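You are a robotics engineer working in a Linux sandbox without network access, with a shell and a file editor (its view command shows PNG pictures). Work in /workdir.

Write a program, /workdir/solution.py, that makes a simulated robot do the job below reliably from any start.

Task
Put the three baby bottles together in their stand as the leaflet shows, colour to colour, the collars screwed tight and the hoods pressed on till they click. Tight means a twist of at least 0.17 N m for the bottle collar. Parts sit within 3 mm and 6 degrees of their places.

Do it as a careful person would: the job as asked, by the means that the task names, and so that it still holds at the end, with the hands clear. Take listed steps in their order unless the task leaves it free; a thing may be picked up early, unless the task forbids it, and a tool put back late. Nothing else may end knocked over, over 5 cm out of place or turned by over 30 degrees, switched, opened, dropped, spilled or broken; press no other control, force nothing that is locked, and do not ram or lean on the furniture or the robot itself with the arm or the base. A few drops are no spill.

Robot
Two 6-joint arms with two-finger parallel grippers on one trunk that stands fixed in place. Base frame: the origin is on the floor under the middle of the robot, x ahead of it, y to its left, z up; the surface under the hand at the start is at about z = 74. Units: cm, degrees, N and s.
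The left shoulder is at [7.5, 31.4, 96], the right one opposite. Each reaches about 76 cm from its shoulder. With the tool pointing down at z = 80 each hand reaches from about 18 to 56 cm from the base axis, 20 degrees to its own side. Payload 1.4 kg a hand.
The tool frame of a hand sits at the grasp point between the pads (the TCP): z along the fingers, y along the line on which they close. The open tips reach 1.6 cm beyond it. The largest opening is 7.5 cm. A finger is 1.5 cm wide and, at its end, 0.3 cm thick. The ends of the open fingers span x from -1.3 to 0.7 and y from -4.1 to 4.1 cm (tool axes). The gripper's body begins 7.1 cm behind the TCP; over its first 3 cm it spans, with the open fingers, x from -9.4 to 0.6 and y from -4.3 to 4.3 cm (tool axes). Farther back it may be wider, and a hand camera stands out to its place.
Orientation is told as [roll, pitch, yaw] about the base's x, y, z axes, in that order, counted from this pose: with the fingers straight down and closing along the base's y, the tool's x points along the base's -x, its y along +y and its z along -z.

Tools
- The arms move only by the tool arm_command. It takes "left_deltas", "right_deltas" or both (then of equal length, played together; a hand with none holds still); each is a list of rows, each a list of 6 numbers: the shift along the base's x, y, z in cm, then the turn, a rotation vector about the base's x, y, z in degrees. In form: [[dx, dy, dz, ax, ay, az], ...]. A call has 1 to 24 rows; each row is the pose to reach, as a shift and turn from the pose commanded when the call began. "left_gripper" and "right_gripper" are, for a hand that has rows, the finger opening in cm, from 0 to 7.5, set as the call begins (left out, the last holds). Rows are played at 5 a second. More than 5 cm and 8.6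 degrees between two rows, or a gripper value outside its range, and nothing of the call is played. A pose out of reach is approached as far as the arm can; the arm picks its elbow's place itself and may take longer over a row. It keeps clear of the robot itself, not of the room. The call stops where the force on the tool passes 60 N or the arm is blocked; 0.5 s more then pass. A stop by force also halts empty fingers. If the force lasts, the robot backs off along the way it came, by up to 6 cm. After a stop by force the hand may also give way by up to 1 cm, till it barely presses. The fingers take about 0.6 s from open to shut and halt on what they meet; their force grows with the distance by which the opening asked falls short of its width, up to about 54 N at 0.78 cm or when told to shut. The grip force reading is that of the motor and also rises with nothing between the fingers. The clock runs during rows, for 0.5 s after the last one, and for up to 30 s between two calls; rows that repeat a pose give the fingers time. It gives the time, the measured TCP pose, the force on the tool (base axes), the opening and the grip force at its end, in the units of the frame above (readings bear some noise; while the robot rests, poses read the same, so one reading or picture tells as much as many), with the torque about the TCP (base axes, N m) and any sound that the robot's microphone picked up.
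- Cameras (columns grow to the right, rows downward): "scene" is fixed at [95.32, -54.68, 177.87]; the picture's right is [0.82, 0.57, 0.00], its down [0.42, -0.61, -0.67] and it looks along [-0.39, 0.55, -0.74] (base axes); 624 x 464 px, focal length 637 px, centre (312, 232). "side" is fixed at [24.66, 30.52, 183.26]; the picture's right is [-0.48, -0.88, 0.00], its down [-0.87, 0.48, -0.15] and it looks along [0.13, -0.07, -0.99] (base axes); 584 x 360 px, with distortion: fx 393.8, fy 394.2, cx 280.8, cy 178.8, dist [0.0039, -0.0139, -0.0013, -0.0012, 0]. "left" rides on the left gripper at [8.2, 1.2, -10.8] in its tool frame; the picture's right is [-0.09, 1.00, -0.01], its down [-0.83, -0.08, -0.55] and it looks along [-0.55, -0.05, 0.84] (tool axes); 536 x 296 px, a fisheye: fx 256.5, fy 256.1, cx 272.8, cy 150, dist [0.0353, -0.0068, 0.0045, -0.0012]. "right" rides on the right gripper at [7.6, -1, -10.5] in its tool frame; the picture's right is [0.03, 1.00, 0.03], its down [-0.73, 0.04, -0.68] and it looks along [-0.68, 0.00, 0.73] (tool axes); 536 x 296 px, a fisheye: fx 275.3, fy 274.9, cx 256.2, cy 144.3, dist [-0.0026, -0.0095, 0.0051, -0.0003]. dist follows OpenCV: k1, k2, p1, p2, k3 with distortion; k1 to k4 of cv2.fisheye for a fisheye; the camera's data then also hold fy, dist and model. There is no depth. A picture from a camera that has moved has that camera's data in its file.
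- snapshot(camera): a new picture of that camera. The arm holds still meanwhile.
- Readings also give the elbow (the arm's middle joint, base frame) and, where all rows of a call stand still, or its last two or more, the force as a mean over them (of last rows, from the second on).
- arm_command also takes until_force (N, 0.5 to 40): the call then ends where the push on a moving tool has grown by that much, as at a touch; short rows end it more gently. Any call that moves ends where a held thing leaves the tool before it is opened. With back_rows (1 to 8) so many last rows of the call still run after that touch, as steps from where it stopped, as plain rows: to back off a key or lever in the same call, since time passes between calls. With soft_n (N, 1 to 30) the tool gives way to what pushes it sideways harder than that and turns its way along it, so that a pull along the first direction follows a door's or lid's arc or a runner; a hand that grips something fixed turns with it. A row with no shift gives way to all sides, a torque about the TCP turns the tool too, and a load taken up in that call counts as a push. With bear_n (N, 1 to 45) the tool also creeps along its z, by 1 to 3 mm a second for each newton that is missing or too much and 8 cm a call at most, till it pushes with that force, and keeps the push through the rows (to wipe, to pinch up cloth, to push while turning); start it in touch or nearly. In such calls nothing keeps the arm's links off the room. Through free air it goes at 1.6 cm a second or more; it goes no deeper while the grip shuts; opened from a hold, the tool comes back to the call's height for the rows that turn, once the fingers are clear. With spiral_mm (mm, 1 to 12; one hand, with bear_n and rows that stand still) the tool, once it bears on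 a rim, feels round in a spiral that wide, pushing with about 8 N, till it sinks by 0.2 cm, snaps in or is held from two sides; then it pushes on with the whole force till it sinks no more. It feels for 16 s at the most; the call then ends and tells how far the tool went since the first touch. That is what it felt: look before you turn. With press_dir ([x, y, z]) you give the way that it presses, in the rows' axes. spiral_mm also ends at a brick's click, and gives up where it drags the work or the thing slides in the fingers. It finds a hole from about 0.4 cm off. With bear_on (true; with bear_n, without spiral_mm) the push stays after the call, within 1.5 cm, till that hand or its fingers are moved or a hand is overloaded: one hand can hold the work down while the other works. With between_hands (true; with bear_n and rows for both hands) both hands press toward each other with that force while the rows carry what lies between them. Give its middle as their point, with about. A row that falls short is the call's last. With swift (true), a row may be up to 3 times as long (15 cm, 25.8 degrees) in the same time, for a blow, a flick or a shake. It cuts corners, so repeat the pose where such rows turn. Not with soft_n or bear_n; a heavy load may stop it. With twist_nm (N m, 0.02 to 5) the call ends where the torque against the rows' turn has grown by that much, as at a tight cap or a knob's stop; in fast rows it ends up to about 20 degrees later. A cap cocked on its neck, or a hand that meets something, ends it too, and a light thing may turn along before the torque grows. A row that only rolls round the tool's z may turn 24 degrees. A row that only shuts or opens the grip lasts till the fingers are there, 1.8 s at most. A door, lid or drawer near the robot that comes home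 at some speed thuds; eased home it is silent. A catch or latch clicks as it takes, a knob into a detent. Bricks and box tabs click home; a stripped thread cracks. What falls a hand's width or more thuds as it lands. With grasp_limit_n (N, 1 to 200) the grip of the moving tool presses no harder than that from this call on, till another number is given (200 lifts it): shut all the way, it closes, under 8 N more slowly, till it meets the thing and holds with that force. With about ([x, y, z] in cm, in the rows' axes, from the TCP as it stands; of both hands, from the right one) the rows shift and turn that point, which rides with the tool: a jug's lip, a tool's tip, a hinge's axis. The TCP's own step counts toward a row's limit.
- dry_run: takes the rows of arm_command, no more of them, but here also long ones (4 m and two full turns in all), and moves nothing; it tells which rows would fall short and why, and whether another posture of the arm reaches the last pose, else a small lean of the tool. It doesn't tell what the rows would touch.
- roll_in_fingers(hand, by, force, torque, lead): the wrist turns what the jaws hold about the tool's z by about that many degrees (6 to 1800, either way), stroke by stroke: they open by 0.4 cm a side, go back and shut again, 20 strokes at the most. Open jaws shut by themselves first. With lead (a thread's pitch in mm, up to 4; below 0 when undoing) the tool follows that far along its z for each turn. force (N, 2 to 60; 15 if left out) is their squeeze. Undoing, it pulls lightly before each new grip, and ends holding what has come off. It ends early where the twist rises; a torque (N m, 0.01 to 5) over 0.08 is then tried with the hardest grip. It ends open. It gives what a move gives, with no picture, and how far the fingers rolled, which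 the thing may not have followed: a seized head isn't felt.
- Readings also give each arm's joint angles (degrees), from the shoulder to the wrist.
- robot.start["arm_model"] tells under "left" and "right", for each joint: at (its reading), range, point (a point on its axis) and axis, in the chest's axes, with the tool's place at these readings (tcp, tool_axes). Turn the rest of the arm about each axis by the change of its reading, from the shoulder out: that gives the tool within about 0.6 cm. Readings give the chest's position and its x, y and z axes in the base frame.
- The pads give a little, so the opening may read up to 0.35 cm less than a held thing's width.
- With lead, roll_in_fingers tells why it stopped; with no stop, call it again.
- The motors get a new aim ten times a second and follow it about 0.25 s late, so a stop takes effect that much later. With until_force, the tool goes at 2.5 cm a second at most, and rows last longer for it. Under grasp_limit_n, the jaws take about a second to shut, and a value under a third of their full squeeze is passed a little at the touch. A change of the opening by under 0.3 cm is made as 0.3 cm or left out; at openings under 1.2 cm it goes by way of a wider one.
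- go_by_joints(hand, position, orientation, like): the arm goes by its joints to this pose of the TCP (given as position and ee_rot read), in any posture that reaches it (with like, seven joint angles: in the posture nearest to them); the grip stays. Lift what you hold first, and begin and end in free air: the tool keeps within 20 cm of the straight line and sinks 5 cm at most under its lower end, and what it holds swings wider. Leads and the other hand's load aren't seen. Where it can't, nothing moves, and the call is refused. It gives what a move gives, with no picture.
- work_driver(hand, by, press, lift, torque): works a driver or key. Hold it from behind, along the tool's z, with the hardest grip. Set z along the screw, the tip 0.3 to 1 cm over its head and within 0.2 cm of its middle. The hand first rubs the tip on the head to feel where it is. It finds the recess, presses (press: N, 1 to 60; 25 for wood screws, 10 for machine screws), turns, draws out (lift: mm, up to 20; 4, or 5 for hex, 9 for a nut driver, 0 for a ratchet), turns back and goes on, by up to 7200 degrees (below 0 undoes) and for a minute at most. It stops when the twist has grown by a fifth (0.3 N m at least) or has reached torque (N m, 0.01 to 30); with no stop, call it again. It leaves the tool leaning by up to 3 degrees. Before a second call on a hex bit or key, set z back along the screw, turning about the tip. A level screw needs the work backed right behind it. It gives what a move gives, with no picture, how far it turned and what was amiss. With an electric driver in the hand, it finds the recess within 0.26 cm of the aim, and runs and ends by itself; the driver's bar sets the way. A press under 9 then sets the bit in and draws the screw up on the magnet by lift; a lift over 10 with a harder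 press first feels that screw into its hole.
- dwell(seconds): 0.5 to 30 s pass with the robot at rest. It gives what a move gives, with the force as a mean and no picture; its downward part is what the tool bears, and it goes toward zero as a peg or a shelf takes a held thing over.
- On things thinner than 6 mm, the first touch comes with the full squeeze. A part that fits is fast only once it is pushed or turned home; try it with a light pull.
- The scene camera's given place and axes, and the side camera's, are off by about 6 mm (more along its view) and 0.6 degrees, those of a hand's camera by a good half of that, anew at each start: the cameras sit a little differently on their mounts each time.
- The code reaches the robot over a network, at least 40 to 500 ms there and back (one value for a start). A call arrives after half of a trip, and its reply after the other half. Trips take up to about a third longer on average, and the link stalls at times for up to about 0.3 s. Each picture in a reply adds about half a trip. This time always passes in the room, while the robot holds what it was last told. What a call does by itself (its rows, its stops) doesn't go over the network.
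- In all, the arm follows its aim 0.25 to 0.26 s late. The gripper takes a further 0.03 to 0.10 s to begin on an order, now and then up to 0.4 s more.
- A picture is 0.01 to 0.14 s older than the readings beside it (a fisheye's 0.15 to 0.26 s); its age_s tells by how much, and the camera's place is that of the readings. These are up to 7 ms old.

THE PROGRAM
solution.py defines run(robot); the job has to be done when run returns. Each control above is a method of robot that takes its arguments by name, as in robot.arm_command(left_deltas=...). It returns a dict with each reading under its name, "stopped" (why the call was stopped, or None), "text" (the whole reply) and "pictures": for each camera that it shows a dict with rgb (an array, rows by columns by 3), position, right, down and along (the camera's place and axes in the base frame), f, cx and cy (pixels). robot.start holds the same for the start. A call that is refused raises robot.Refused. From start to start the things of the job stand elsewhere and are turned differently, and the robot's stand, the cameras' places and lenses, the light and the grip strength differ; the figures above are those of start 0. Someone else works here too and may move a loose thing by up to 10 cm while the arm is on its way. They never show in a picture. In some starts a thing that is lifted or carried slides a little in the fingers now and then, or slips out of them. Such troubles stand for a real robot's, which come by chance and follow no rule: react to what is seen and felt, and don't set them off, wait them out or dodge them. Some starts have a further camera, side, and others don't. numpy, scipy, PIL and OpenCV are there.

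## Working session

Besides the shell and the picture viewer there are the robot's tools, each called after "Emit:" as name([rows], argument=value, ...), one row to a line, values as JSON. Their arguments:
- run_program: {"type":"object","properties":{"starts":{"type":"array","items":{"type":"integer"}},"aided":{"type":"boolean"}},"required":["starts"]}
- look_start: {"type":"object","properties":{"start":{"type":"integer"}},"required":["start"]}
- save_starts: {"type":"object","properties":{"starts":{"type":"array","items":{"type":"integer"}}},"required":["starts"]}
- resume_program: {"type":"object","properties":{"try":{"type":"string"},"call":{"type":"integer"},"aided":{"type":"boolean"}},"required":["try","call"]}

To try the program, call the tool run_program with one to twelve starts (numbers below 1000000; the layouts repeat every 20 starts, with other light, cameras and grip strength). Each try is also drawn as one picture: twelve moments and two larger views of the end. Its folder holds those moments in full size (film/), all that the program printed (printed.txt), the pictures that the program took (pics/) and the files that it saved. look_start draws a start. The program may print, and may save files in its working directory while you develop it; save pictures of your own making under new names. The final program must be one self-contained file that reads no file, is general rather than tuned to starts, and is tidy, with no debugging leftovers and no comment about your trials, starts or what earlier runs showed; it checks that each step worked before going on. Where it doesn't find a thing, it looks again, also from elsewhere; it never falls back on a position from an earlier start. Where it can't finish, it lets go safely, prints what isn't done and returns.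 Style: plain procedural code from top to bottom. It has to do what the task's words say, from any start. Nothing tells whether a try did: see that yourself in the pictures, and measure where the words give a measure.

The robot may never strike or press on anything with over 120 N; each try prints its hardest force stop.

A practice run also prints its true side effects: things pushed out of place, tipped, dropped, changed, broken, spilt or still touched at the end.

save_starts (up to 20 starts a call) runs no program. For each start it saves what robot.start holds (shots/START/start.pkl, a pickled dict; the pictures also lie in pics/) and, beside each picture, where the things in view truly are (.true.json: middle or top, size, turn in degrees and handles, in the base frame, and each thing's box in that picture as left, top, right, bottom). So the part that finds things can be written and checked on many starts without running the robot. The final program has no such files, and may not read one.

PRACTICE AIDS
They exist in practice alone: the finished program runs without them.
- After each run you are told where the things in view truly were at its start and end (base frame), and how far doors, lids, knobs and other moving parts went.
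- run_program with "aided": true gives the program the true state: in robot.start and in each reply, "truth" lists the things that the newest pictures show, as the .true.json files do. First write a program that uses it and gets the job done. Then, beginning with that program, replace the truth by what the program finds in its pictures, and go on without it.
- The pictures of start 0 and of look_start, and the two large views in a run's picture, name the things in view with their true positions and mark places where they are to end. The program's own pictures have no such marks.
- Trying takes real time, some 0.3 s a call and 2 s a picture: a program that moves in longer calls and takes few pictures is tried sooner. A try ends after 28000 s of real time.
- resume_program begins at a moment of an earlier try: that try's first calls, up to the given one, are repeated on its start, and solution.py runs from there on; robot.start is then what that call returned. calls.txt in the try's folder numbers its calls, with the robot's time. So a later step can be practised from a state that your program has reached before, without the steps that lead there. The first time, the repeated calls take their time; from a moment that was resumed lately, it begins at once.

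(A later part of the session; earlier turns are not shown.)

```bash
cd /workdir && wc -l src/*.py dev/*.py && cat src/a_head.py src/b_kin.py
```

```text
   75 src/a_head.py
  115 src/b_kin.py
  145 src/c_move.py
  402 src/d_see.py
   79 dev/ba0.py
   35 dev/base0.py
   63 dev/base1.py
   25 dev/e1.py
   71 dev/gt.py
   45 dev/hooks.py
   36 dev/kerr.py
   47 dev/kerr2.py
   34 dev/kin.py
   16 dev/mont.py
   97 dev/vis0.py
 1285 total
"""Put three baby bottles together in their stand.

Frames: the robot is commanded in its base frame.  Everything else is worked out
in the table frame, which has the base frame's axes and z = 0 on the table top.
Lengths are in cm; angles are in radians unless a name or a comment says degrees.
"""
import itertools

import cv2
import numpy as np
from scipy.spatial.transform import Rotation

HANDS = ("left", "right")
COLOURS = ("green", "yellow", "pink")
UP = np.array([0.0, 0.0, 1.0])

# ---------------------------------------------------------------- the arms

TABLE_HEIGHT = 74.0
SHOULDER = {"left": np.array([6.0, 30.0, 96.0]), "right": np.array([6.0, -30.0, 96.0])}
TOOL_DOWN = np.diag([-1.0, 1.0, -1.0])
WRIST_TO_TCP = np.array([4.4, 0.0, 16.635])
# Joints: swivel, shoulder, elbow, wrist pitch, wrist side, roll.
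LOWER = np.radians([-140, -88, 25, -88, -88, -118])
UPPER = np.radians([140, 118, 175, 88, 88, 118])
DEAD_BAND = np.radians([0.2, 0.65, 0.6, 0.55, 0.5, 0.4])
STIFFNESS = np.array([80.0, 80.0, 80.0, 10.0, 10.0, 10.0])  # N m per radian
PLAY_WIDTH = np.radians(0.17)

# What makes the true hand differ from the read one; the pictures estimate all of it.
BASE, OFFSET, SAG, PLAY, DRIFT, MOUNT = (slice(k, k + 6) for k in range(0, 36, 6))
CALIBRATION = np.r_[0, 0, -0.25, np.radians([0, -0.85, 0]),
                    np.radians([0, 0, 0.5, 0, 0, 0]),
                    np.radians([0, 0.05, -0.05, 0.55, 0.9, 0]),
                    np.radians([0.15, 0.05, 0.03, 0.03, 0.1, 0.05]),
                    np.zeros(12)]
CALIBRATION_SD = np.r_[1.0, 0.3, 0.3, np.radians([0.2, 0.35, 0.05]),
                       np.radians([0.5, 0.45, 0.6, 2.5, 1.9, 2.5]),
                       np.radians([0, 0.03, 0.12, 0.2, 0.3, 0]),
                       np.radians([0.03, 0.03, 0.02, 0.02, 0.03, 0.02]),
                       np.radians([0.04, 0.05, 0.05, 0.07, 0.07, 0.07]),
                       0.25, 0.25, 0.4, np.radians([0.25, 0.25, 0.25])]

# ---------------------------------------------------------------- the parts

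# Half outlines (radius, height) of the round parts, from the bottom up.
PROFILE = {
    "bottle": np.array([[0, 0], [2.26, 0], [2.54, 0.46], [2.55, 8.2], [2.49, 9.0], [2.24, 9.7],
                        [1.86, 10.4], [1.82, 12.2], [0, 12.2]]),
    "vent": np.array([[0, 0], [1.76, 0], [1.76, 0.15], [0.84, 0.15], [0.84, 1.23], [0.68, 1.35],
                      [0, 1.35]]),
    "teat": np.array([[0, 0], [1.77, 0], [1.77, 0.19], [1.3, 0.2], [1.34, 1.25], [1.18, 1.76],
                      [0.58, 2.58], [0.57, 3.02], [0.53, 3.52], [0.32, 3.79], [0, 3.8]]),
    "collar": np.array([[0, 0], [2.26, 0], [2.28, 1.1], [2.18, 1.48], [2.0, 2.08], [0, 2.08]]),
    "hood": np.array([[0, 0], [2.31, 0], [2.31, 2.42], [2.24, 3.19], [2.16, 3.77], [1.9, 4.22],
                      [1.68, 4.54], [1.21, 4.71], [0, 4.8]]),
}
# Further circles that show on a part: radius, height, and whether they lie on its top.
MARKINGS = {"collar": [(1.33, 2.07, True)], "bottle": [], "vent": [], "teat": [], "hood": []}
STAND_SIZE = np.array([13.52, 4.51, 3.33])  # half length, half width, height
HOLE_PITCH, HOLE_RADIUS = 8.5, 2.59
RACK_HEIGHT = 10.05

# The link to the robot, its newest reading, each arm's state, the things on the table,
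# and the covariance of everything that is estimated.
LINK = {}
ARM = {}
THINGS = []
BELIEF = {}


class Trouble(Exception):
    """A step could not be done."""


# ================================================================ geometry

def turn(vector):
    """Rotation matrix of a rotation vector."""
    return cv2.Rodrigues(np.asarray(vector, float))[0]


def turn_vector(matrix):
    return Rotation.from_matrix(matrix).as_rotvec()


def about(axis, angle):
    """Rotation matrix about the x, y or z axis (0, 1, 2)."""
    return turn(np.eye(3)[axis] * angle)


def unit(vector):
    return vector / (np.linalg.norm(vector, axis=-1, keepdims=True) + 1e-12)


def tool_axes(yaw, pitch):
    """Tool axes with level jaws, the fingers leaning forward by pitch from straight down."""
    return about(2, yaw) @ about(1, -pitch) @ TOOL_DOWN


def bearing(hand, point):
    return np.arctan2(point[1] - SHOULDER[hand][1], point[0] - SHOULDER[hand][0])


# ================================================================ kinematics

def chain(hand, q):
    """Joint places and axes, the TCP and the tool axes in the base frame."""
    swivel = about(2, q[0])
    upper = swivel @ about(1, q[1])
    fore = upper @ about(1, q[2] - np.pi / 2)
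    wrist = fore @ about(1, q[3] - np.pi / 2)
    palm = wrist @ about(0, q[4])
    tool = palm @ about(2, q[5]) @ TOOL_DOWN
    links = [SHOULDER[hand], swivel @ [2, 0, 0], upper @ [0, 0, 26.4], fore @ [24.5, 0, 6],
             wrist @ [0, 0, -7.395], np.zeros(3)]
    places = np.cumsum(links, axis=0)
    axes = np.array([UP, swivel[:, 1], swivel[:, 1], swivel[:, 1], wrist[:, 0], palm[:, 2]])
    return places, axes, places[5] + tool @ WRIST_TO_TCP, tool


def forward(hand, q):
    return chain(hand, q)[2:]


def inverse(hand, point, axes):
    """Joint angles for a pose in the base frame, or None beyond the arm's length."""
    wrist = point - axes @ WRIST_TO_TCP - SHOULDER[hand]
    swivel = np.arctan2(wrist[1], wrist[0])
    m = about(2, -swivel) @ axes @ TOOL_DOWN
    pitch = np.arctan2(m[0, 2], m[2, 2])
    x = np.hypot(wrist[0], wrist[1]) - 2 + 7.395 * np.sin(pitch)
    z = wrist[2] + 7.395 * np.cos(pitch)
    fore = np.hypot(24.5, 6)
    cosine = (x * x + z * z - 26.4 ** 2 - fore ** 2) / (2 * 26.4 * fore)
    if abs(cosine) > 1:
        return None
    bend = np.arccos(cosine)
    shoulder = np.arctan2(x, z) - np.arctan2(fore * np.sin(bend), 26.4 + fore * cosine)
    elbow = bend + np.arctan2(6, 24.5)
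    return np.array([swivel, shoulder, elbow, pitch - shoulder - elbow + np.pi,
                     np.arcsin(np.clip(-m[1, 2], -1, 1)), np.arctan2(m[1, 0], m[1, 1])])


def jacobian(hand, q):
    """Motion of the TCP (metres, radians) per radian of each joint."""
    places, axes, tcp, _ = chain(hand, q)
    return np.vstack([np.cross(axes, tcp - places).T / 100, axes.T])


def weight_torques(hand, q):
    """Roughly what the arm's own weight puts on each joint, in N m."""
    places, axes, _, tool = chain(hand, q)
    centres = np.array([places[0], places[1:3].mean(0), places[2:4].mean(0),
                        0.3 * places[3] + 0.7 * places[4], places[4] + tool @ [0, 0, 2],
                        places[4] + tool @ [1, 0, 8]])
    weights = -0.098 * np.array([0, 1.2, 0.9, 0.45, 0.4, 0.6])[:, None] * UP
    return np.array([axes[j] @ np.cross(centres[j:] - places[j], weights[j:]).sum(0)
                     for j in range(6)])


def joint_errors(cal, torques, play):
    return cal[OFFSET] + cal[SAG] * torques + cal[PLAY] * play + cal[DRIFT]


def true_hand(hand, cal, q, torques, play):
    """The TCP and tool axes in the table frame, for joints that read q."""
    point, axes = forward(hand, q + joint_errors(cal, torques, play))
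    lean = turn(cal[BASE][3:])
    return (SHOULDER[hand] + cal[BASE][:3] - TABLE_HEIGHT * UP + lean @ (point - SHOULDER[hand]),
            lean @ axes)


def hand_pose(hand):
    arm = ARM[hand]
    return true_hand(hand, arm["cal"], arm["q"], weight_torques(hand, arm["q"]), arm["play"])


def joints_for(hand, point, axes, margin=0.03):
    """What the joints must read for a pose in the table frame; None if it is out of reach."""
    cal = ARM[hand]["cal"]
    back = turn(-cal[BASE][3:])
    origin = SHOULDER[hand] + cal[BASE][:3] - TABLE_HEIGHT * UP
    q = inverse(hand, SHOULDER[hand] + back @ (point - origin), back @ axes)
    if q is None:
        return None
    q = q - joint_errors(cal, weight_torques(hand, q), 0.0)
    return q if np.all(q > LOWER + margin) and np.all(q < UPPER - margin) else None
```

```bash
cd /workdir && cat src/c_move.py src/d_see.py
```

```text
# ================================================================ moving

def take_reading(reply):
    """Note the newest reading, and follow each joint's play and drift."""
    LINK["now"] = reply
    for hand, arm in ARM.items():
        axes = Rotation.from_euler("xyz", reply[hand + "_ee_rot"], degrees=True).as_matrix()
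        q = inverse(hand, np.array(reply[hand + "_position"], float), axes @ TOOL_DOWN)
        if q is None:
            continue
        step = q - arm["q"]
        step[np.abs(step) < np.radians(0.02)] = 0
        arm["q"] = q
        arm["play"] = np.clip(arm["play"] - step / PLAY_WIDTH, -1, 1)
        keep = np.exp(-np.sqrt(np.abs(step) / np.radians(8)))
        rows = arm["index"][DRIFT]
        cov = BELIEF["cov"]
        arm["cal"][DRIFT] *= keep
        cov[rows] *= keep[:, None]
        cov[:, rows] *= keep
        cov[rows, rows] += (1 - keep ** 2) * CALIBRATION_SD[DRIFT] ** 2


def jaw_width(hand):
    return LINK["now"][hand + "_gripper_width"]


def wrench(hand):
    return np.r_[LINK["now"][hand + "_force"], LINK["now"][hand + "_moment"]]


def guess_aim(hand):
    """After a call that ended early: the motors' aim, from the torque that they give."""
    arm = ARM[hand]
    arm["aim"] = arm["q"] - jacobian(hand, arm["q"]).T @ wrench(hand) / STIFFNESS


def play_aims(hand, aims, opening=None, **options):
    """Send the motors' aim through these joint angles, one row each. False if cut short."""
    arm = ARM[hand]
    for first in range(0, len(aims), 24):
        part = aims[first:first + 24]
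        point, axes = forward(hand, arm["aim"])
        rows = []
        for aim in part:
            row_point, row_axes = forward(hand, aim)
            rows.append(np.r_[row_point - point, np.degrees(turn_vector(row_axes @ axes.T))].tolist())
        order = {hand + "_deltas": rows, **options}
        if opening is not None:
            order[hand + "_gripper"] = float(np.clip(opening, 0, 7.5))
        reply = LINK["robot"].arm_command(**order)
        take_reading(reply)
        arm["aim"] = np.array(part[-1])
        if reply["stopped"] or any("out of reach" in key for key in reply):
            guess_aim(hand)
            return False
    return True


def in_rows(hand, waypoints, speed):
    """Rows from the present aim through these joint angles, at most speed cm apart."""
    rows, last = [], ARM[hand]["aim"]
    for goal in waypoints:
        count = 1
        while True:
            steps = np.linspace(last, goal, count + 1)
            poses = [forward(hand, q) for q in steps]
            worst = max(max(np.linalg.norm(b[0] - a[0]) / speed,
                            np.linalg.norm(turn_vector(b[1] @ a[1].T)) / np.radians(7.5))
                        for a, b in zip(poses, poses[1:]))
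            if worst <= 1:
                break
            count = max(count + 1, int(count * worst))
        rows += list(steps[1:])
        last = goal
    return rows


def line_joints(hand, start, goal, spacing):
    """Joint angles along the straight line between two poses; None if it leaves the reach."""
    twist = turn_vector(goal[1] @ start[1].T)
    length = max(np.linalg.norm(goal[0] - start[0]) / spacing, np.linalg.norm(twist) / np.radians(6.5))
    count = max(1, int(np.ceil(length)))
    path = [joints_for(hand, start[0] + k * (goal[0] - start[0]), turn(k * twist) @ start[1],
                       0.03 if k == 1 else 0.01) for k in np.linspace(0, 1, count + 1)[1:]]
    return None if any(q is None for q in path) else path


def with_lead(hand, path, share=0.75):
    """Aims that lead each moving joint by its friction and its play, so that it keeps to the path."""
    arm = ARM[hand]
    slack = arm["cal"][PLAY]
    last, side, aims = arm["q"] + slack * arm["play"], np.zeros(6), []
    for q in path:
        moves = np.abs(q - last) > np.radians(0.05)
        side = np.where(moves, np.sign(q - last), side)
        last = np.where(moves, q, last)
        aims.append(np.where(side == 0, arm["q"], q + side * (slack + share * DEAD_BAND)))
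    return aims


def follow(hand, path, speed=4.5, opening=None):
    return play_aims(hand, in_rows(hand, with_lead(hand, path), speed), opening)


def pose_error(hand, point, axes, lever):
    """How far the TCP, or a point that rides at lever from it, is off its place."""
    now_point, now_axes = hand_pose(hand)
    return max(np.linalg.norm(now_point - point),
               np.linalg.norm(now_point + now_axes @ lever - point - axes @ lever))


def settle(hand, point, axes, within, lever=(0, 0, 3)):
    """Nudge the joints through their friction till the hand is at the pose."""
    arm = ARM[hand]
    for _ in range(6):
        goal = joints_for(hand, point, axes, 0.0)
        if goal is None or pose_error(hand, point, axes, lever) <= within:
            return
        slack = arm["cal"][PLAY]
        miss = goal - arm["q"] - slack * arm["play"]
        side = np.sign(miss)
        travel = miss + slack * (side + arm["play"]) * np.minimum(1, np.abs(miss) / np.radians(0.12))
        lead = np.maximum((arm["aim"] - arm["q"]) * side, 0.7 * DEAD_BAND)
        lead = np.minimum(lead, DEAD_BAND + np.radians(0.9))
        aim = np.where(np.abs(miss) > np.radians(0.04), arm["q"] + travel + side * lead, arm["aim"])
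        if not play_aims(hand, in_rows(hand, [np.clip(aim, LOWER, UPPER)], 2.0)):
            return


def go(hand, point, axes, speed=3.5, within=None, opening=None, lever=(0, 0, 3)):
    """Move the hand in a straight line; with within, end that close to the pose."""
    path = line_joints(hand, hand_pose(hand), (point, axes), speed)
    if path is None:
        raise Trouble("the %s hand cannot reach a pose" % hand)
    done = follow(hand, path, opening=opening)
    if done and within is not None:
        settle(hand, point, axes, within, lever)
    return done


def set_jaws(hand, opening, force=200, rows=3):
    play_aims(hand, [ARM[hand]["aim"]] * rows, opening, grasp_limit_n=force)


# ================================================================ pictures

def project(shot, points):
    """Pixels of points given in a hand camera's frame."""
    radius = np.hypot(points[..., 0], points[..., 1]) + 1e-9
    angle = np.arctan2(radius, points[..., 2])
    scale = angle * np.polyval(np.r_[shot["dist"][::-1], 1], angle ** 2) / radius
    return points[..., :2] * scale[..., None] * [shot["f"], shot["fy"]] + [shot["cx"], shot["cy"]]


def rays(shot, pixels):
    """Unit rays of pixels, in a hand camera's frame."""
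    plane = (np.asarray(pixels, float) - [shot["cx"], shot["cy"]]) / [shot["f"], shot["fy"]]
    bent = np.linalg.norm(plane, axis=-1, keepdims=True) + 1e-9
    angle = bent
    for _ in range(5):
        angle = bent / np.polyval(np.r_[shot["dist"][::-1], 1], angle ** 2)
    return np.concatenate([plane / bent * np.sin(angle), np.cos(angle)], axis=-1)


def sample(image, pixels):
    flat = pixels.astype(np.float32).reshape(len(pixels), -1, 2)
    values = cv2.remap(image, flat[..., 0], flat[..., 1], cv2.INTER_LINEAR,
                       borderMode=cv2.BORDER_REPLICATE)
    return values.reshape(pixels.shape[:-1] + image.shape[2:])


def picture_pose(picture):
    u, _, v = np.linalg.svd(np.c_[picture["right"], picture["down"], picture["along"]])
    return np.array(picture["position"], float), u @ v


def take_shot(hand):
    """A picture of a hand's camera, with the arm's state when it was taken."""
    arm = ARM[hand]
    shot = dict(LINK["robot"].snapshot(camera=hand)["pictures"][hand])
    place, axes = picture_pose(shot)
    tool = axes @ arm["mount"][1].T
    q = inverse(hand, place - tool @ arm["mount"][0], tool)
    q = arm["q"] if q is None else q
    shot.update(hand=hand, q=q, torques=weight_torques(hand, q), play=arm["play"].copy(),
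                opening=jaw_width(hand))
    return develop(shot)


def develop(shot):
    """Add the colour and edge images that the fits work on."""
    lab = cv2.cvtColor(shot["rgb"].astype(np.float32) / 255, cv2.COLOR_RGB2Lab)
    smooth = cv2.GaussianBlur(lab * np.float32([0.8, 1, 1]), (0, 0), 0.7)
    gx = cv2.Scharr(smooth, cv2.CV_32F, 1, 0) / 32
    gy = cv2.Scharr(smooth, cv2.CV_32F, 0, 1) / 32
    xx, yy, xy = (gx * gx).sum(2), (gy * gy).sum(2), (gx * gy).sum(2)
    grain = cv2.GaussianBlur(np.dstack([xx - yy, 2 * xy]) / (xx + yy + 4)[..., None], (0, 0), 0.8)
    shot.update(lab=lab, smooth=smooth, grain=grain, free=free_view(shot))
    return shot


def camera_pose(shot, holder=None, cal=None):
    """The camera's place and axes: in the table frame, or in its own hand's if that is the holder."""
    arm = ARM[shot["hand"]]
    cal = arm["cal"] if cal is None else cal
    place = arm["mount"][0] + cal[MOUNT][:3]
    axes = turn(cal[MOUNT][3:]) @ arm["mount"][1]
    if holder:
        return place, axes
    point, tool = true_hand(shot["hand"], cal, shot["q"], shot["torques"], shot["play"])
    return point + tool @ place, tool @ axes


def camera_jacobian(shot, holder):
    """Shift and turn of the camera per unit of each calibration value."""
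    key = ("jacobian", holder)
    if key not in shot:
        cal = ARM[shot["hand"]]["cal"]
        place, axes = camera_pose(shot, holder)
        columns = []
        for change in np.eye(len(cal)) * 1e-4:
            new_place, new_axes = camera_pose(shot, holder, cal + change)
            spin = new_axes @ axes.T
            columns.append(np.r_[new_place - place, spin[2, 1], spin[0, 2], spin[1, 0]] / 1e-4)
        shot[key] = np.array(columns).T
    return shot[key]


def free_view(shot):
    """Where the picture is not taken up by the hand itself."""
    place, axes = camera_pose(shot, shot["hand"])
    taken = np.zeros(shot["rgb"].shape[:2], np.uint8)
    for corners in hand_hulls(shot["opening"]):
        share = np.linspace(0, 1, 9)[:, None, None, None]
        points = (corners[:, None] * share + corners[None] * (1 - share)).reshape(-1, 3)
        pixels = np.round(project(shot, (points - place) @ axes)).astype(np.int32)
        cv2.fillConvexPoly(taken, cv2.convexHull(pixels), 1)
    taken = cv2.dilate(taken, np.ones((5, 5), np.uint8))
    taken[:4] = taken[-4:] = taken[:, :4] = taken[:, -4:] = 1
    return taken == 0


def hand_hulls(opening):
    """Corners of the two fingers and of the gripper's body, in the tool frame."""
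    fingers = [(FINGER + [0, opening / 2, 0]) * [1, side, 1] for side in (-1, 1)]
    return fingers + [np.array(list(itertools.product(*BODY)))]


FINGER = np.array([[0.5, 0, 1.7], [-1.0, 0, 1.7], [0.5, 0.4, 1.7], [-1.0, 0.4, 1.7],
                   [0.8, 0, -7.1], [-6, 0, -7.1], [0.8, 3, -7.1], [-6, 3, -7.1]])
BODY = ((-9.4, 0.8), (-7, 7), (-11, -6.0))


# ================================================================ outlines of the parts

def circle(radius, height, step):
    """Points of a level circle, their tangents and their outward directions."""
    count = max(12, int(2 * np.pi * radius / step))
    angles = (np.arange(count) + 0.5) * 2 * np.pi / count
    out = np.c_[np.cos(angles), np.sin(angles), np.zeros(count)]
    return out * radius + height * UP, np.cross(UP, out), out


def hidden_by(profile, points, eye, grow):
    """Which points a round part hides from the eye; all in that part's frame."""
    low, high = profile[:, 1].min(), profile[:, 1].max()
    reach = np.hypot(profile[:, 0].max(), (high - low) / 2)
    towards = eye - points
    distance = np.linalg.norm(towards, axis=1, keepdims=True)
    towards = towards / distance
    nearest = ((UP * (low + high) / 2 - points) * towards).sum(1, keepdims=True)
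    along = np.clip(nearest + np.linspace(-reach, reach, int(reach * 12)), 0.05, distance)
    probes = points[:, None] + along[..., None] * towards[:, None]
    wall = np.interp(probes[..., 2], profile[1:-1, 1], profile[1:-1, 0])
    return ((probes[..., 2] > low - grow) & (probes[..., 2] < high + grow)
            & (np.hypot(probes[..., 0], probes[..., 1]) < wall + grow)).any(1)


def round_outline(kind, eye, step):
    """Points, tangents and outward normals of the edges that the eye sees on a round part."""
    profile = PROFILE[kind]
    edges = np.diff(profile, axis=0)
    normals = unit(np.c_[edges[:, 1], -edges[:, 0]])
    away, side = np.hypot(eye[0], eye[1]) + 1e-9, np.arctan2(eye[1], eye[0])
    pieces = []
    for k, ((radius, height), edge, normal) in enumerate(zip(profile, edges, normals)):
        cosine = (radius * normal[0] - normal[1] * (eye[2] - height)) / (normal[0] * away + 1e-9)
        if abs(cosine) < 1:
            for angle in (side + np.arccos(cosine), side - np.arccos(cosine)):
                out = np.array([np.cos(angle), np.sin(angle), 0])
                start, run = radius * out + height * UP, edge[0] * out + edge[1] * UP
                count = int(np.linalg.norm(np.cross(run, unit(eye - start))) / step + 0.5)
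                share = (np.arange(count)[:, None] + 0.5) / max(count, 1)
                pieces.append((start + share * run, np.tile(unit(run), (count, 1)),
                               np.tile(normal[0] * out + normal[1] * UP, (count, 1))))
        if k and edges[k - 1, 0] * edge[1] > edges[k - 1, 1] * edge[0]:
            points, tangents, out = circle(radius, height, step)
            below, above = (n[0] * out + n[1] * UP for n in (normals[k - 1], normal))
            a, b = (((eye - points) * n).sum(1, keepdims=True) for n in (below, above))
            rim = (a * b < 0)[:, 0]
            pieces.append((points[rim], tangents[rim], unit(below * abs(b) + above * abs(a))[rim]))
    for radius, height, on_top in MARKINGS[kind]:
        points, tangents, out = circle(radius, height, step)
        shown = (unit(eye - points) * (UP if on_top else out)).sum(1) > 0.2
        pieces.append((points[shown], tangents[shown], out[shown]))
    points, tangents, out = (np.concatenate(column) for column in zip(*pieces))
    shown = ~hidden_by(profile, points, eye, -0.05)
    return points[shown], tangents[shown], out[shown]


def stand_outline(eye, step):
    """The rims of the stand's holes and its outline."""
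    pieces = []
    for k in (-1, 0, 1):
        points, tangents, out = circle(HOLE_RADIUS, STAND_SIZE[2], step)
        pieces.append((points + [k * HOLE_PITCH, 0, 0], tangents, out))
    for axis, sign in itertools.product((0, 1), (-1, 1)):
        out, along = sign * np.eye(3)[axis], np.eye(3)[1 - axis]
        places = np.arange(0.4 - STAND_SIZE[1 - axis], STAND_SIZE[1 - axis] - 0.3, 1.5 * step)[:, None]
        height = 0 if eye @ out > STAND_SIZE[axis] else STAND_SIZE[2]
        pieces.append((out * STAND_SIZE[axis] + places * along + height * UP,
                       np.tile(along, (len(places), 1)), np.tile(out, (len(places), 1))))
    return [np.concatenate(column) for column in zip(*pieces)]


def seen_from(shot, thing):
    """A thing's origin and axes in the camera's frame."""
    place, axes = camera_pose(shot, thing["holder"])
    return axes.T @ (thing["at"] - place), axes.T @ thing["axes"]


def in_sight(shot, things):
    """The things that could show in this picture, each with its pose in the camera's frame."""
    return [(thing, *seen_from(shot, thing)) for thing in things
            if thing["shown"] and thing["holder"] in (None, shot["hand"])]


def visible_edges(shot, thing, origin, axes, others):
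    """A thing's unhidden edges in the camera's frame, and the share of its outline that they are."""
    eye = -axes.T @ origin
    step = 2.5 * np.linalg.norm(origin + 2 * axes[:, 2]) / shot["f"]
    points, tangents, out = (stand_outline(eye, step) if thing["kind"] == "stand"
                             else round_outline(thing["kind"], eye, step))
    shown = points[:, 2] >= thing["sunk"]
    total = max(shown.sum(), 1)
    points, tangents, out = points @ axes.T + origin, tangents @ axes.T, out @ axes.T
    pixels = np.clip(np.round(project(shot, points)), 0, np.array(shot["free"].shape[::-1]) - 1).astype(int)
    shown &= shot["free"][pixels[:, 1], pixels[:, 0]] & (unit(points)[:, 2] > 0.52)
    for other, other_origin, other_axes in others:
        if other is thing or other["kind"] == "stand" or not shown.any():
            continue
        profile = PROFILE[other["kind"]]
        middle = other_origin + other_axes[:, 2] * profile[:, 1].max() / 2
        near = shown & (np.linalg.norm(np.cross(unit(points), middle), axis=1) < profile[:, 1].max() / 2 + 3)
        if near.any():
            shown[near] = ~hidden_by(profile, (points[near] - other_origin) @ other_axes,
                                     -other_axes.T @ other_origin, 0.1)
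    return points[shown], tangents[shown], out[shown], shown.sum() / total


# ================================================================ fitting outlines to pictures

def edge_pixels(shot, points, tangents, out):
    """Pixels of edge points, the edges' outward normals, and the pixels moved per cm."""
    pixels = project(shot, points)
    slopes = (project(shot, points[:, None] + np.eye(3) * 1e-3) - pixels[:, None]) / 1e-3
    normals = unit(np.einsum("nij,ni->nj", slopes, tangents)[:, ::-1] * [1, -1])
    across = np.einsum("nij,nj->ni", slopes, normals)
    sign = np.where((across * out).sum(1) < 0, -1, 1)[:, None]
    return pixels, normals * sign, across * sign


def best_shift(shot, pixels, normals, spread):
    """The shift of an outline, within its expected spread, that lays it best on the picture's edges."""
    reach = int(min(3 * np.sqrt(np.linalg.eigvalsh(spread)[1]) + 1, 36))
    stride = 1 + reach // 14
    grid = np.arange(-(reach // stride), reach // stride + 1) * stride
    shifts = np.stack(np.meshgrid(grid, grid), -1).reshape(-1, 2)
    some = slice(None, None, 1 + len(pixels) // 90)
    nx, ny = normals[some].T
    grain = sample(shot["grain"], pixels[some, None] + shifts)
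    score = np.einsum("nsk,kn->s", grain, np.array([nx * nx - ny * ny, 2 * nx * ny])) / len(nx)
    unlikely = np.einsum("si,ij,sj->s", shifts, np.linalg.inv(spread + np.eye(2)), shifts)
    return shifts[np.argmax(score - 0.012 * unlikely)]


def find_edges(shot, pixels, normals, reach):
    """Along each normal: the offset of the likeliest edge and its weight."""
    offsets = np.arange(-reach - 1, reach + 1.01, 0.5)
    values = sample(shot["smooth"], pixels[:, None] + offsets[:, None] * normals[:, None])
    slope = np.linalg.norm(values[:, 2:] - values[:, :-2], axis=2)
    before, middle, after, offsets = slope[:, :-2], slope[:, 1:-1], slope[:, 2:], offsets[2:-2]
    merit = np.where((middle >= before) & (middle > after), middle * np.exp(-0.5 * (offsets / reach) ** 2), 0)
    best = (np.arange(len(pixels)), merit.argmax(1))
    bend = np.minimum((before - 2 * middle + after)[best], -1e-6)
    strength = middle[best] * (merit[best] > 0)
    return (offsets[best[1]] + np.clip(0.25 * (before - after)[best] / bend, -0.5, 0.5),
            strength ** 2 / (strength ** 2 + 6))


def fit_edges(shot, edges, origin, cov):
    """Fit edges to the picture, given the covariance of their shift and turn about origin.

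    Gives that shift and turn, the information on it, and the share of the edges that matched.
    """
    points, tangents, out = edges
    prior = np.linalg.inv(cov + np.eye(6) * 1e-9)
    arms = points - origin
    centre = points.mean(0)
    slopes = (project(shot, centre + np.eye(3) * 1e-3) - project(shot, centre)).T / 1e-3
    lever = slopes @ np.c_[np.eye(3), np.cross(np.eye(3), centre - origin).T]
    trust = min(1.0, 30 / len(points)) / 0.35 ** 2
    change = np.zeros(6)
    pixels, normals, _ = edge_pixels(shot, points, tangents, out)
    spread = lever @ cov @ lever.T
    if np.trace(spread) > 0.7:
        shift = best_shift(shot, pixels, normals, spread)
        change = cov @ lever.T @ np.linalg.solve(spread + 0.1 * np.eye(2), shift)
    for reach in (3.0, 2.5, 2.0, 1.5) if np.trace(spread) > 0.7 else (2.0, 1.5):
        spin = turn(change[3:]).T
        pixels, normals, across = edge_pixels(shot, origin + change[:3] + arms @ spin, tangents @ spin, out @ spin)
        miss, weight = find_edges(shot, pixels, normals, reach)
        rows = np.c_[across, np.cross(arms @ spin, across)]
        step = np.zeros(6)
        for _ in range(3):
            robust = trust * weight / (1 + ((miss - rows @ step) / (0.35 * reach)) ** 2)
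            information = rows.T @ (rows * robust[:, None])
            step = np.linalg.solve(information + prior, rows.T @ (robust * miss) - prior @ change)
        change = change + step
    nx, ny = normals.T
    grain = sample(shot["grain"], pixels)
    aligned = grain[:, 0] * (nx * nx - ny * ny) + grain[:, 1] * 2 * nx * ny
    match = np.mean((np.abs(miss - rows @ step) < 0.9) & (aligned > 0.15))
    return change, information, match


# ================================================================ the estimate

def new_rows(count):
    size = len(BELIEF["cov"])
    BELIEF["cov"] = np.pad(BELIEF["cov"], (0, count))
    return np.arange(size, size + count)


def forget(rows, deviations):
    """Make these values independent of all else, and uncertain by so much."""
    cov = BELIEF["cov"]
    cov[rows] = 0
    cov[:, rows] = 0
    cov[rows, rows] = np.square(deviations)


def put_thing(thing, at, axes, deviations, holder=None):
    """Say where a thing is taken to be: on the table's frame, or riding in a hand's."""
    if "index" not in thing:
        thing["index"] = new_rows(6)
        THINGS.append(thing)
    thing.update(at=np.array(at, float), axes=axes, holder=holder, shown=True)
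    forget(thing["index"], deviations)


def sensitivity(shot, thing):
    """The rows of the estimate that a thing's look depends on, and how it moves with them."""
    place, axes = camera_pose(shot, thing["holder"])
    camera = camera_jacobian(shot, thing["holder"])
    moved = np.vstack([camera[:3] + np.cross(camera[3:].T, thing["at"] - place).T, camera[3:]])
    rows, slopes = ARM[shot["hand"]]["index"], -moved
    if "index" in thing:
        rows, slopes = np.r_[rows, thing["index"]], np.c_[slopes, np.eye(6)]
    return rows, np.kron(np.eye(2), axes.T) @ slopes


def absorb(rows, slopes, change, information):
    """Kalman update of arms and things with one fitted outline."""
    cov = BELIEF["cov"]
    link = cov[:, rows] @ slopes.T
    spread = slopes @ link[rows] + np.eye(6) * 1e-9
    step = link @ np.linalg.solve(spread, change)
    cov -= link @ np.linalg.solve(np.eye(6) + information @ spread, information) @ link.T
    cov[:] = (cov + cov.T) / 2
    for arm in ARM.values():
        arm["cal"] += step[arm["index"]]
    for thing in THINGS:
        part = step[thing["index"]]
        thing["at"] = thing["at"] + part[:3]
        thing["axes"] = turn(part[3:]) @ thing["axes"]


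def observe(shot, thing):
    """Fit one thing and learn from it. True if it is there, False if not, None if it is out of view."""
    origin, axes = seen_from(shot, thing)
    if unit(origin + 2 * axes[:, 2])[2] < 0.3:
        return None
    *edges, share = visible_edges(shot, thing, origin, axes, in_sight(shot, THINGS))
    if len(edges[0]) < 14 or share < 0.25:
        return None
    rows, slopes = sensitivity(shot, thing)
    cov = slopes @ BELIEF["cov"][np.ix_(rows, rows)] @ slopes.T
    change, information, match = fit_edges(shot, edges, origin, cov)
    thing["match"] = match
    if match < (0.45 if thing["kind"] == "bottle" else 0.55):
        return False if share > 0.5 else None
    absorb(rows, slopes, change, information * (0.3 if thing["kind"] == "bottle" else 1))
    return True


def look(hand, shot=None):
    """Take a picture and bring the estimate up to date with it."""
    shot = shot or take_shot(hand)
    order = sorted(in_sight(shot, THINGS), key=lambda seen: (
        seen[0]["kind"] == "bottle", np.trace(BELIEF["cov"][np.ix_(seen[0]["index"], seen[0]["index"])]) > 0.1,
        seen[0]["kind"] != "stand", np.linalg.norm(seen[1])))
    for thing in THINGS:
        thing["seen"] = None
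    for thing, _, _ in order:
        thing["seen"] = observe(shot, thing)
    return shot


def begin(robot):
    """Set up the arms' state from the first reading."""
    start = robot.start
    LINK.update(robot=robot)
    ARM.clear()
    THINGS.clear()
    BELIEF["cov"] = np.zeros((0, 0))
    for hand in HANDS:
        point = np.array(start[hand + "_position"], float)
        tool = Rotation.from_euler("xyz", start[hand + "_ee_rot"], degrees=True).as_matrix() @ TOOL_DOWN
        place, axes = picture_pose(start["pictures"][hand])
        q = inverse(hand, point, tool)
        ARM[hand] = {"q": q, "aim": q, "play": np.zeros(6), "cal": CALIBRATION.copy(),
                     "index": new_rows(len(CALIBRATION)),
                     "mount": (tool.T @ (place - point), tool.T @ axes)}
    doubt_arms()
    take_reading(start)


def doubt_arms():
    """Give the calibration its first uncertainty; the table's height is shared by both arms."""
    for arm in ARM.values():
        forget(arm["index"], CALIBRATION_SD)
    heights = [arm["index"][2] for arm in ARM.values()]
    BELIEF["cov"][np.ix_(heights, heights)] += 0.8 ** 2
```

```bash
cd /workdir && cat dev/hooks.py dev/e1.py dev/mk.sh dev/mont.py; ls runs/007_start0 runs/007_start0/ov
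```

```text
# ---------------- dev hooks
import pickle, time, os
np.set_printoptions(precision=2,suppress=True,linewidth=200)
KIND={'bottle collar':'collar','bottle hood':'hood','latex teat':'teat','vent tube':'vent','vented baby bottle':'bottle','bottle stand':'stand'}
DEV=dict(n=0,tape=[],k=0)
def log(*a):
    with open('log.txt','a') as f: print('[%d %.0f]'%(DEV['n'],LINK['now']['t'] if 'now' in LINK else 0),*a,file=f)
def extra(S):
    return [l for l in S['text'].split('\n') if not any(l.startswith(k) for k in ('t:','left_','right_','chest','left joints','right joints'))]
class Tap:
    def __init__(s,r): s._r=r; s.start=r.start; s.Refused=r.Refused; DEV['truth']=r.start.get('truth'); DEV['tape'].append(('start',{},r.start))
    def __getattr__(s,name):
        def f(**k):
            r=getattr(s._r,name)(**k); DEV['n']+=1
            if name!='dry_run': DEV['tape'].append((name,k,r))
            if r.get('truth'): DEV['truth']=r['truth']
            if name!='snapshot' and (r.get('stopped') or extra(r)): log('   !!',name,r.get('stopped'),extra(r))
            return r
        return f
def save(): pickle.dump(DEV['tape'],open('tape.pkl','wb'))
def truth_things():
    T=[t for t in DEV['truth'] if t['name'] in KIND]; z0=[t for t in T if t['name']=='bottle stand'][0]['foot_top_z'][0]; DEV['z0']=z0; cnt={}
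    for i,t in enumerate(T):
        k=KIND[t['name']]; cnt[k]=cnt.get(k,-1)+1
        th=dict(kind=k,colour=COLOURS[cnt[k]],sunk=-99,ti=i)
        put_thing(th,np.r_[t['centre'][:2],RACK_HEIGHT if k=='vent' else 0],about(2,np.radians(t['yaw'])) if k=='stand' else np.eye(3),[.05,.05,.1 if k=='vent' else .01,.002,.002,.01 if k=='stand' else 0])
def tr(th):
    t=DEV['truth'][th['ti']]; return '%s %s true %s yaw %s tilt %s ft %s'%(th['colour'],th['kind'],np.array(t['centre'])-[0,0,DEV['z0']],t['yaw'],t['tilt'],np.array(t['foot_top_z'])-DEV['z0'])
def get(kind,colour=None): return [t for t in THINGS if t['kind']==kind and colour in (None,t['colour'])][0]
def state(h):
    p,R=hand_pose(h); n=LINK['now']
    return '%s tcp %s zax %s F %s M %s w %.2f g %.1f lag %s'%(h,p,R[:,2],n[h+'_force'],n[h+'_moment'],n[h+'_gripper_width'],n[h+'_grip_force'],np.degrees(ARM[h]['aim']-ARM[h]['q']))
def overlay(shot,tag='',sc=2,write=True):
    im=cv2.resize(shot['rgb'][...,::-1],None,fx=sc,fy=sc,interpolation=cv2.INTER_CUBIC); S=in_sight(shot,THINGS)
    for th,o,a in S:
        if unit(o+2*a[:,2])[2]<.3: continue
        for u in project(shot,visible_edges(shot,th,o,a,S)[0]): cv2.circle(im,tuple(np.round((u+.5)*sc-.5).astype(int)),0 if sc<3 else 1,{True:(0,0,255),False:(255,0,255),None:(255,255,0)}[th.get('seen')],-1)
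    cs,_=cv2.findContours(cv2.resize((~shot['free']).astype(np.uint8),None,fx=sc,fy=sc),cv2.RETR_LIST,cv2.CHAIN_APPROX_NONE); cv2.drawContours(im,cs,-1,(0,160,0),1)
    if write:
        os.makedirs('ov',exist_ok=True); cv2.imwrite('ov/%04d_%s_%s.jpg'%(DEV['n'],shot['hand'],tag),im,[cv2.IMWRITE_JPEG_QUALITY,92])
    return im
def see(h,tag=''):
    s=look(h); overlay(s,tag); log('see',h,tag,' '.join('%s%s:%s%.2f'%(t['colour'][0],t['kind'][:3],'' if t['seen'] else 'X',t['match']) for t in THINGS if t['seen'] is not None)); return s
def T(h,p,pitch,dyaw=0): return tool_axes(bearing(h,p)+np.radians(dyaw),np.radians(pitch))
def gop(h,p,pitch,dyaw=0,**k): p=np.array(p,float); return go(h,p,T(h,p,pitch,dyaw),**k)
def run(robot):
  try:
    begin(Tap(robot)); truth_things()
    gop('right',[28,-20,24],5); see('right')
    gop('right',[32,-8,20],5,-30); see('right')
    gop('left',[30,45,24],5); see('left')
    gop('left',[34,22,22],0,30); see('left')
    gop('left',[34,22,22],15,-30); see('left')
    rng=np.random.default_rng(0)
    for i in range(6):
        p=np.array([36,22,20])+rng.uniform(-4,4,3); n=DEV['n']; gop('left',p,10,within=.04); log('settle',DEV['n']-n,hand_pose('left')[0]-p); see('left')
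    gop('left',[28,18,10],0,10)
    for w in (7.5,6,4.5,3,1.5,0):
        set_jaws('left',w,rows=5); see('left','w%.1f'%w)
    gop('left',[30,40,24],0,0,opening=7.5)
    gop('right',[34,-36,10],0,0)
    for w in (7.5,6,4.5,3,1.5,0):
        set_jaws('right',w,rows=5); see('right','w%.1f'%w)
    gop('right',[30,-30,24],0,0,opening=7.5)
    gop('left',[36,14,22],0,0)
    p=np.array([30,-12,22.]); go('right',p,tool_axes(np.radians(75),np.radians(40))); see('right','other')
    go('left',np.array([36,14,22.]),tool_axes(np.radians(60),0)); see('right','other')
    go('left',np.array([36,14,22.]),tool_axes(np.radians(-20),0),opening=3); see('right','other')
    for h in HANDS: log(h,ARM[h]['cal'][:3],np.degrees(ARM[h]['cal'][3:12]),ARM[h]['cal'][MOUNT][:3])
  finally: save()
#!/bin/bash
cd /workdir; cat src/[a-y]_*.py dev/hooks.py "$@" > solution.py; python3 -c "import ast;ast.parse(open('solution.py').read())"
import cv2,sys,numpy as np,glob,os
def mont(files,out,cols=3,scale=1.0,crop=None):
    ims=[]
    for f in files:
        i=cv2.imread(f) if isinstance(f,str) else f
        if crop: i=i[crop[1]:crop[3],crop[0]:crop[2]]
        i=cv2.resize(i,None,fx=scale,fy=scale,interpolation=cv2.INTER_CUBIC)
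        if isinstance(f,str): cv2.putText(i,os.path.basename(f)[:-4],(3,14),0,0.5,(0,0,255),1)
        ims.append(i)
    h=max(i.shape[0] for i in ims); w=max(i.shape[1] for i in ims)
    rows=(len(ims)+cols-1)//cols
    M=np.zeros((rows*h,cols*w,3),np.uint8)
    for k,i in enumerate(ims): M[k//cols*h:k//cols*h+i.shape[0],k%cols*w:k%cols*w+i.shape[1]]=i
    cv2.imwrite(out,M)
if __name__=='__main__':
    mont(sys.argv[4:],sys.argv[1],int(sys.argv[2]),float(sys.argv[3]))
runs/007_start0:
calls.txt
film
film.png
log.txt
ov
pics
printed.txt
solution.py
tape.pkl

runs/007_start0/ov:
0002_right_.jpg
0004_right_.jpg
0006_left_.jpg
0008_left_.jpg
0010_left_.jpg
0018_left_.jpg
0026_left_.jpg
0034_left_.jpg
0042_left_.jpg
0045_left_.jpg
0053_left_.jpg
0056_left_w7.5.jpg
0058_left_w6.0.jpg
0060_left_w4.5.jpg
0062_left_w3.0.jpg
0064_left_w1.5.jpg
0066_left_w0.0.jpg
0070_right_w7.5.jpg
0072_right_w6.0.jpg
0074_right_w4.5.jpg
0076_right_w3.0.jpg
0078_right_w1.5.jpg
0080_right_w0.0.jpg
0084_right_other.jpg
0086_right_other.jpg
0088_right_other.jpg
```

```bash
cd /workdir && mkdir -p tmp && python3 dev/mont.py tmp/m.jpg 2 0.8 runs/007_start0/ov/00{56,60,64,66}*.jpg runs/007_start0/ov/00{70,80}*.jpg && python3 dev/mont.py tmp/m2.jpg 2 0.9 runs/007_start0/ov/00{84,86,88,10}*.jpg
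```

```text
(no output)
```

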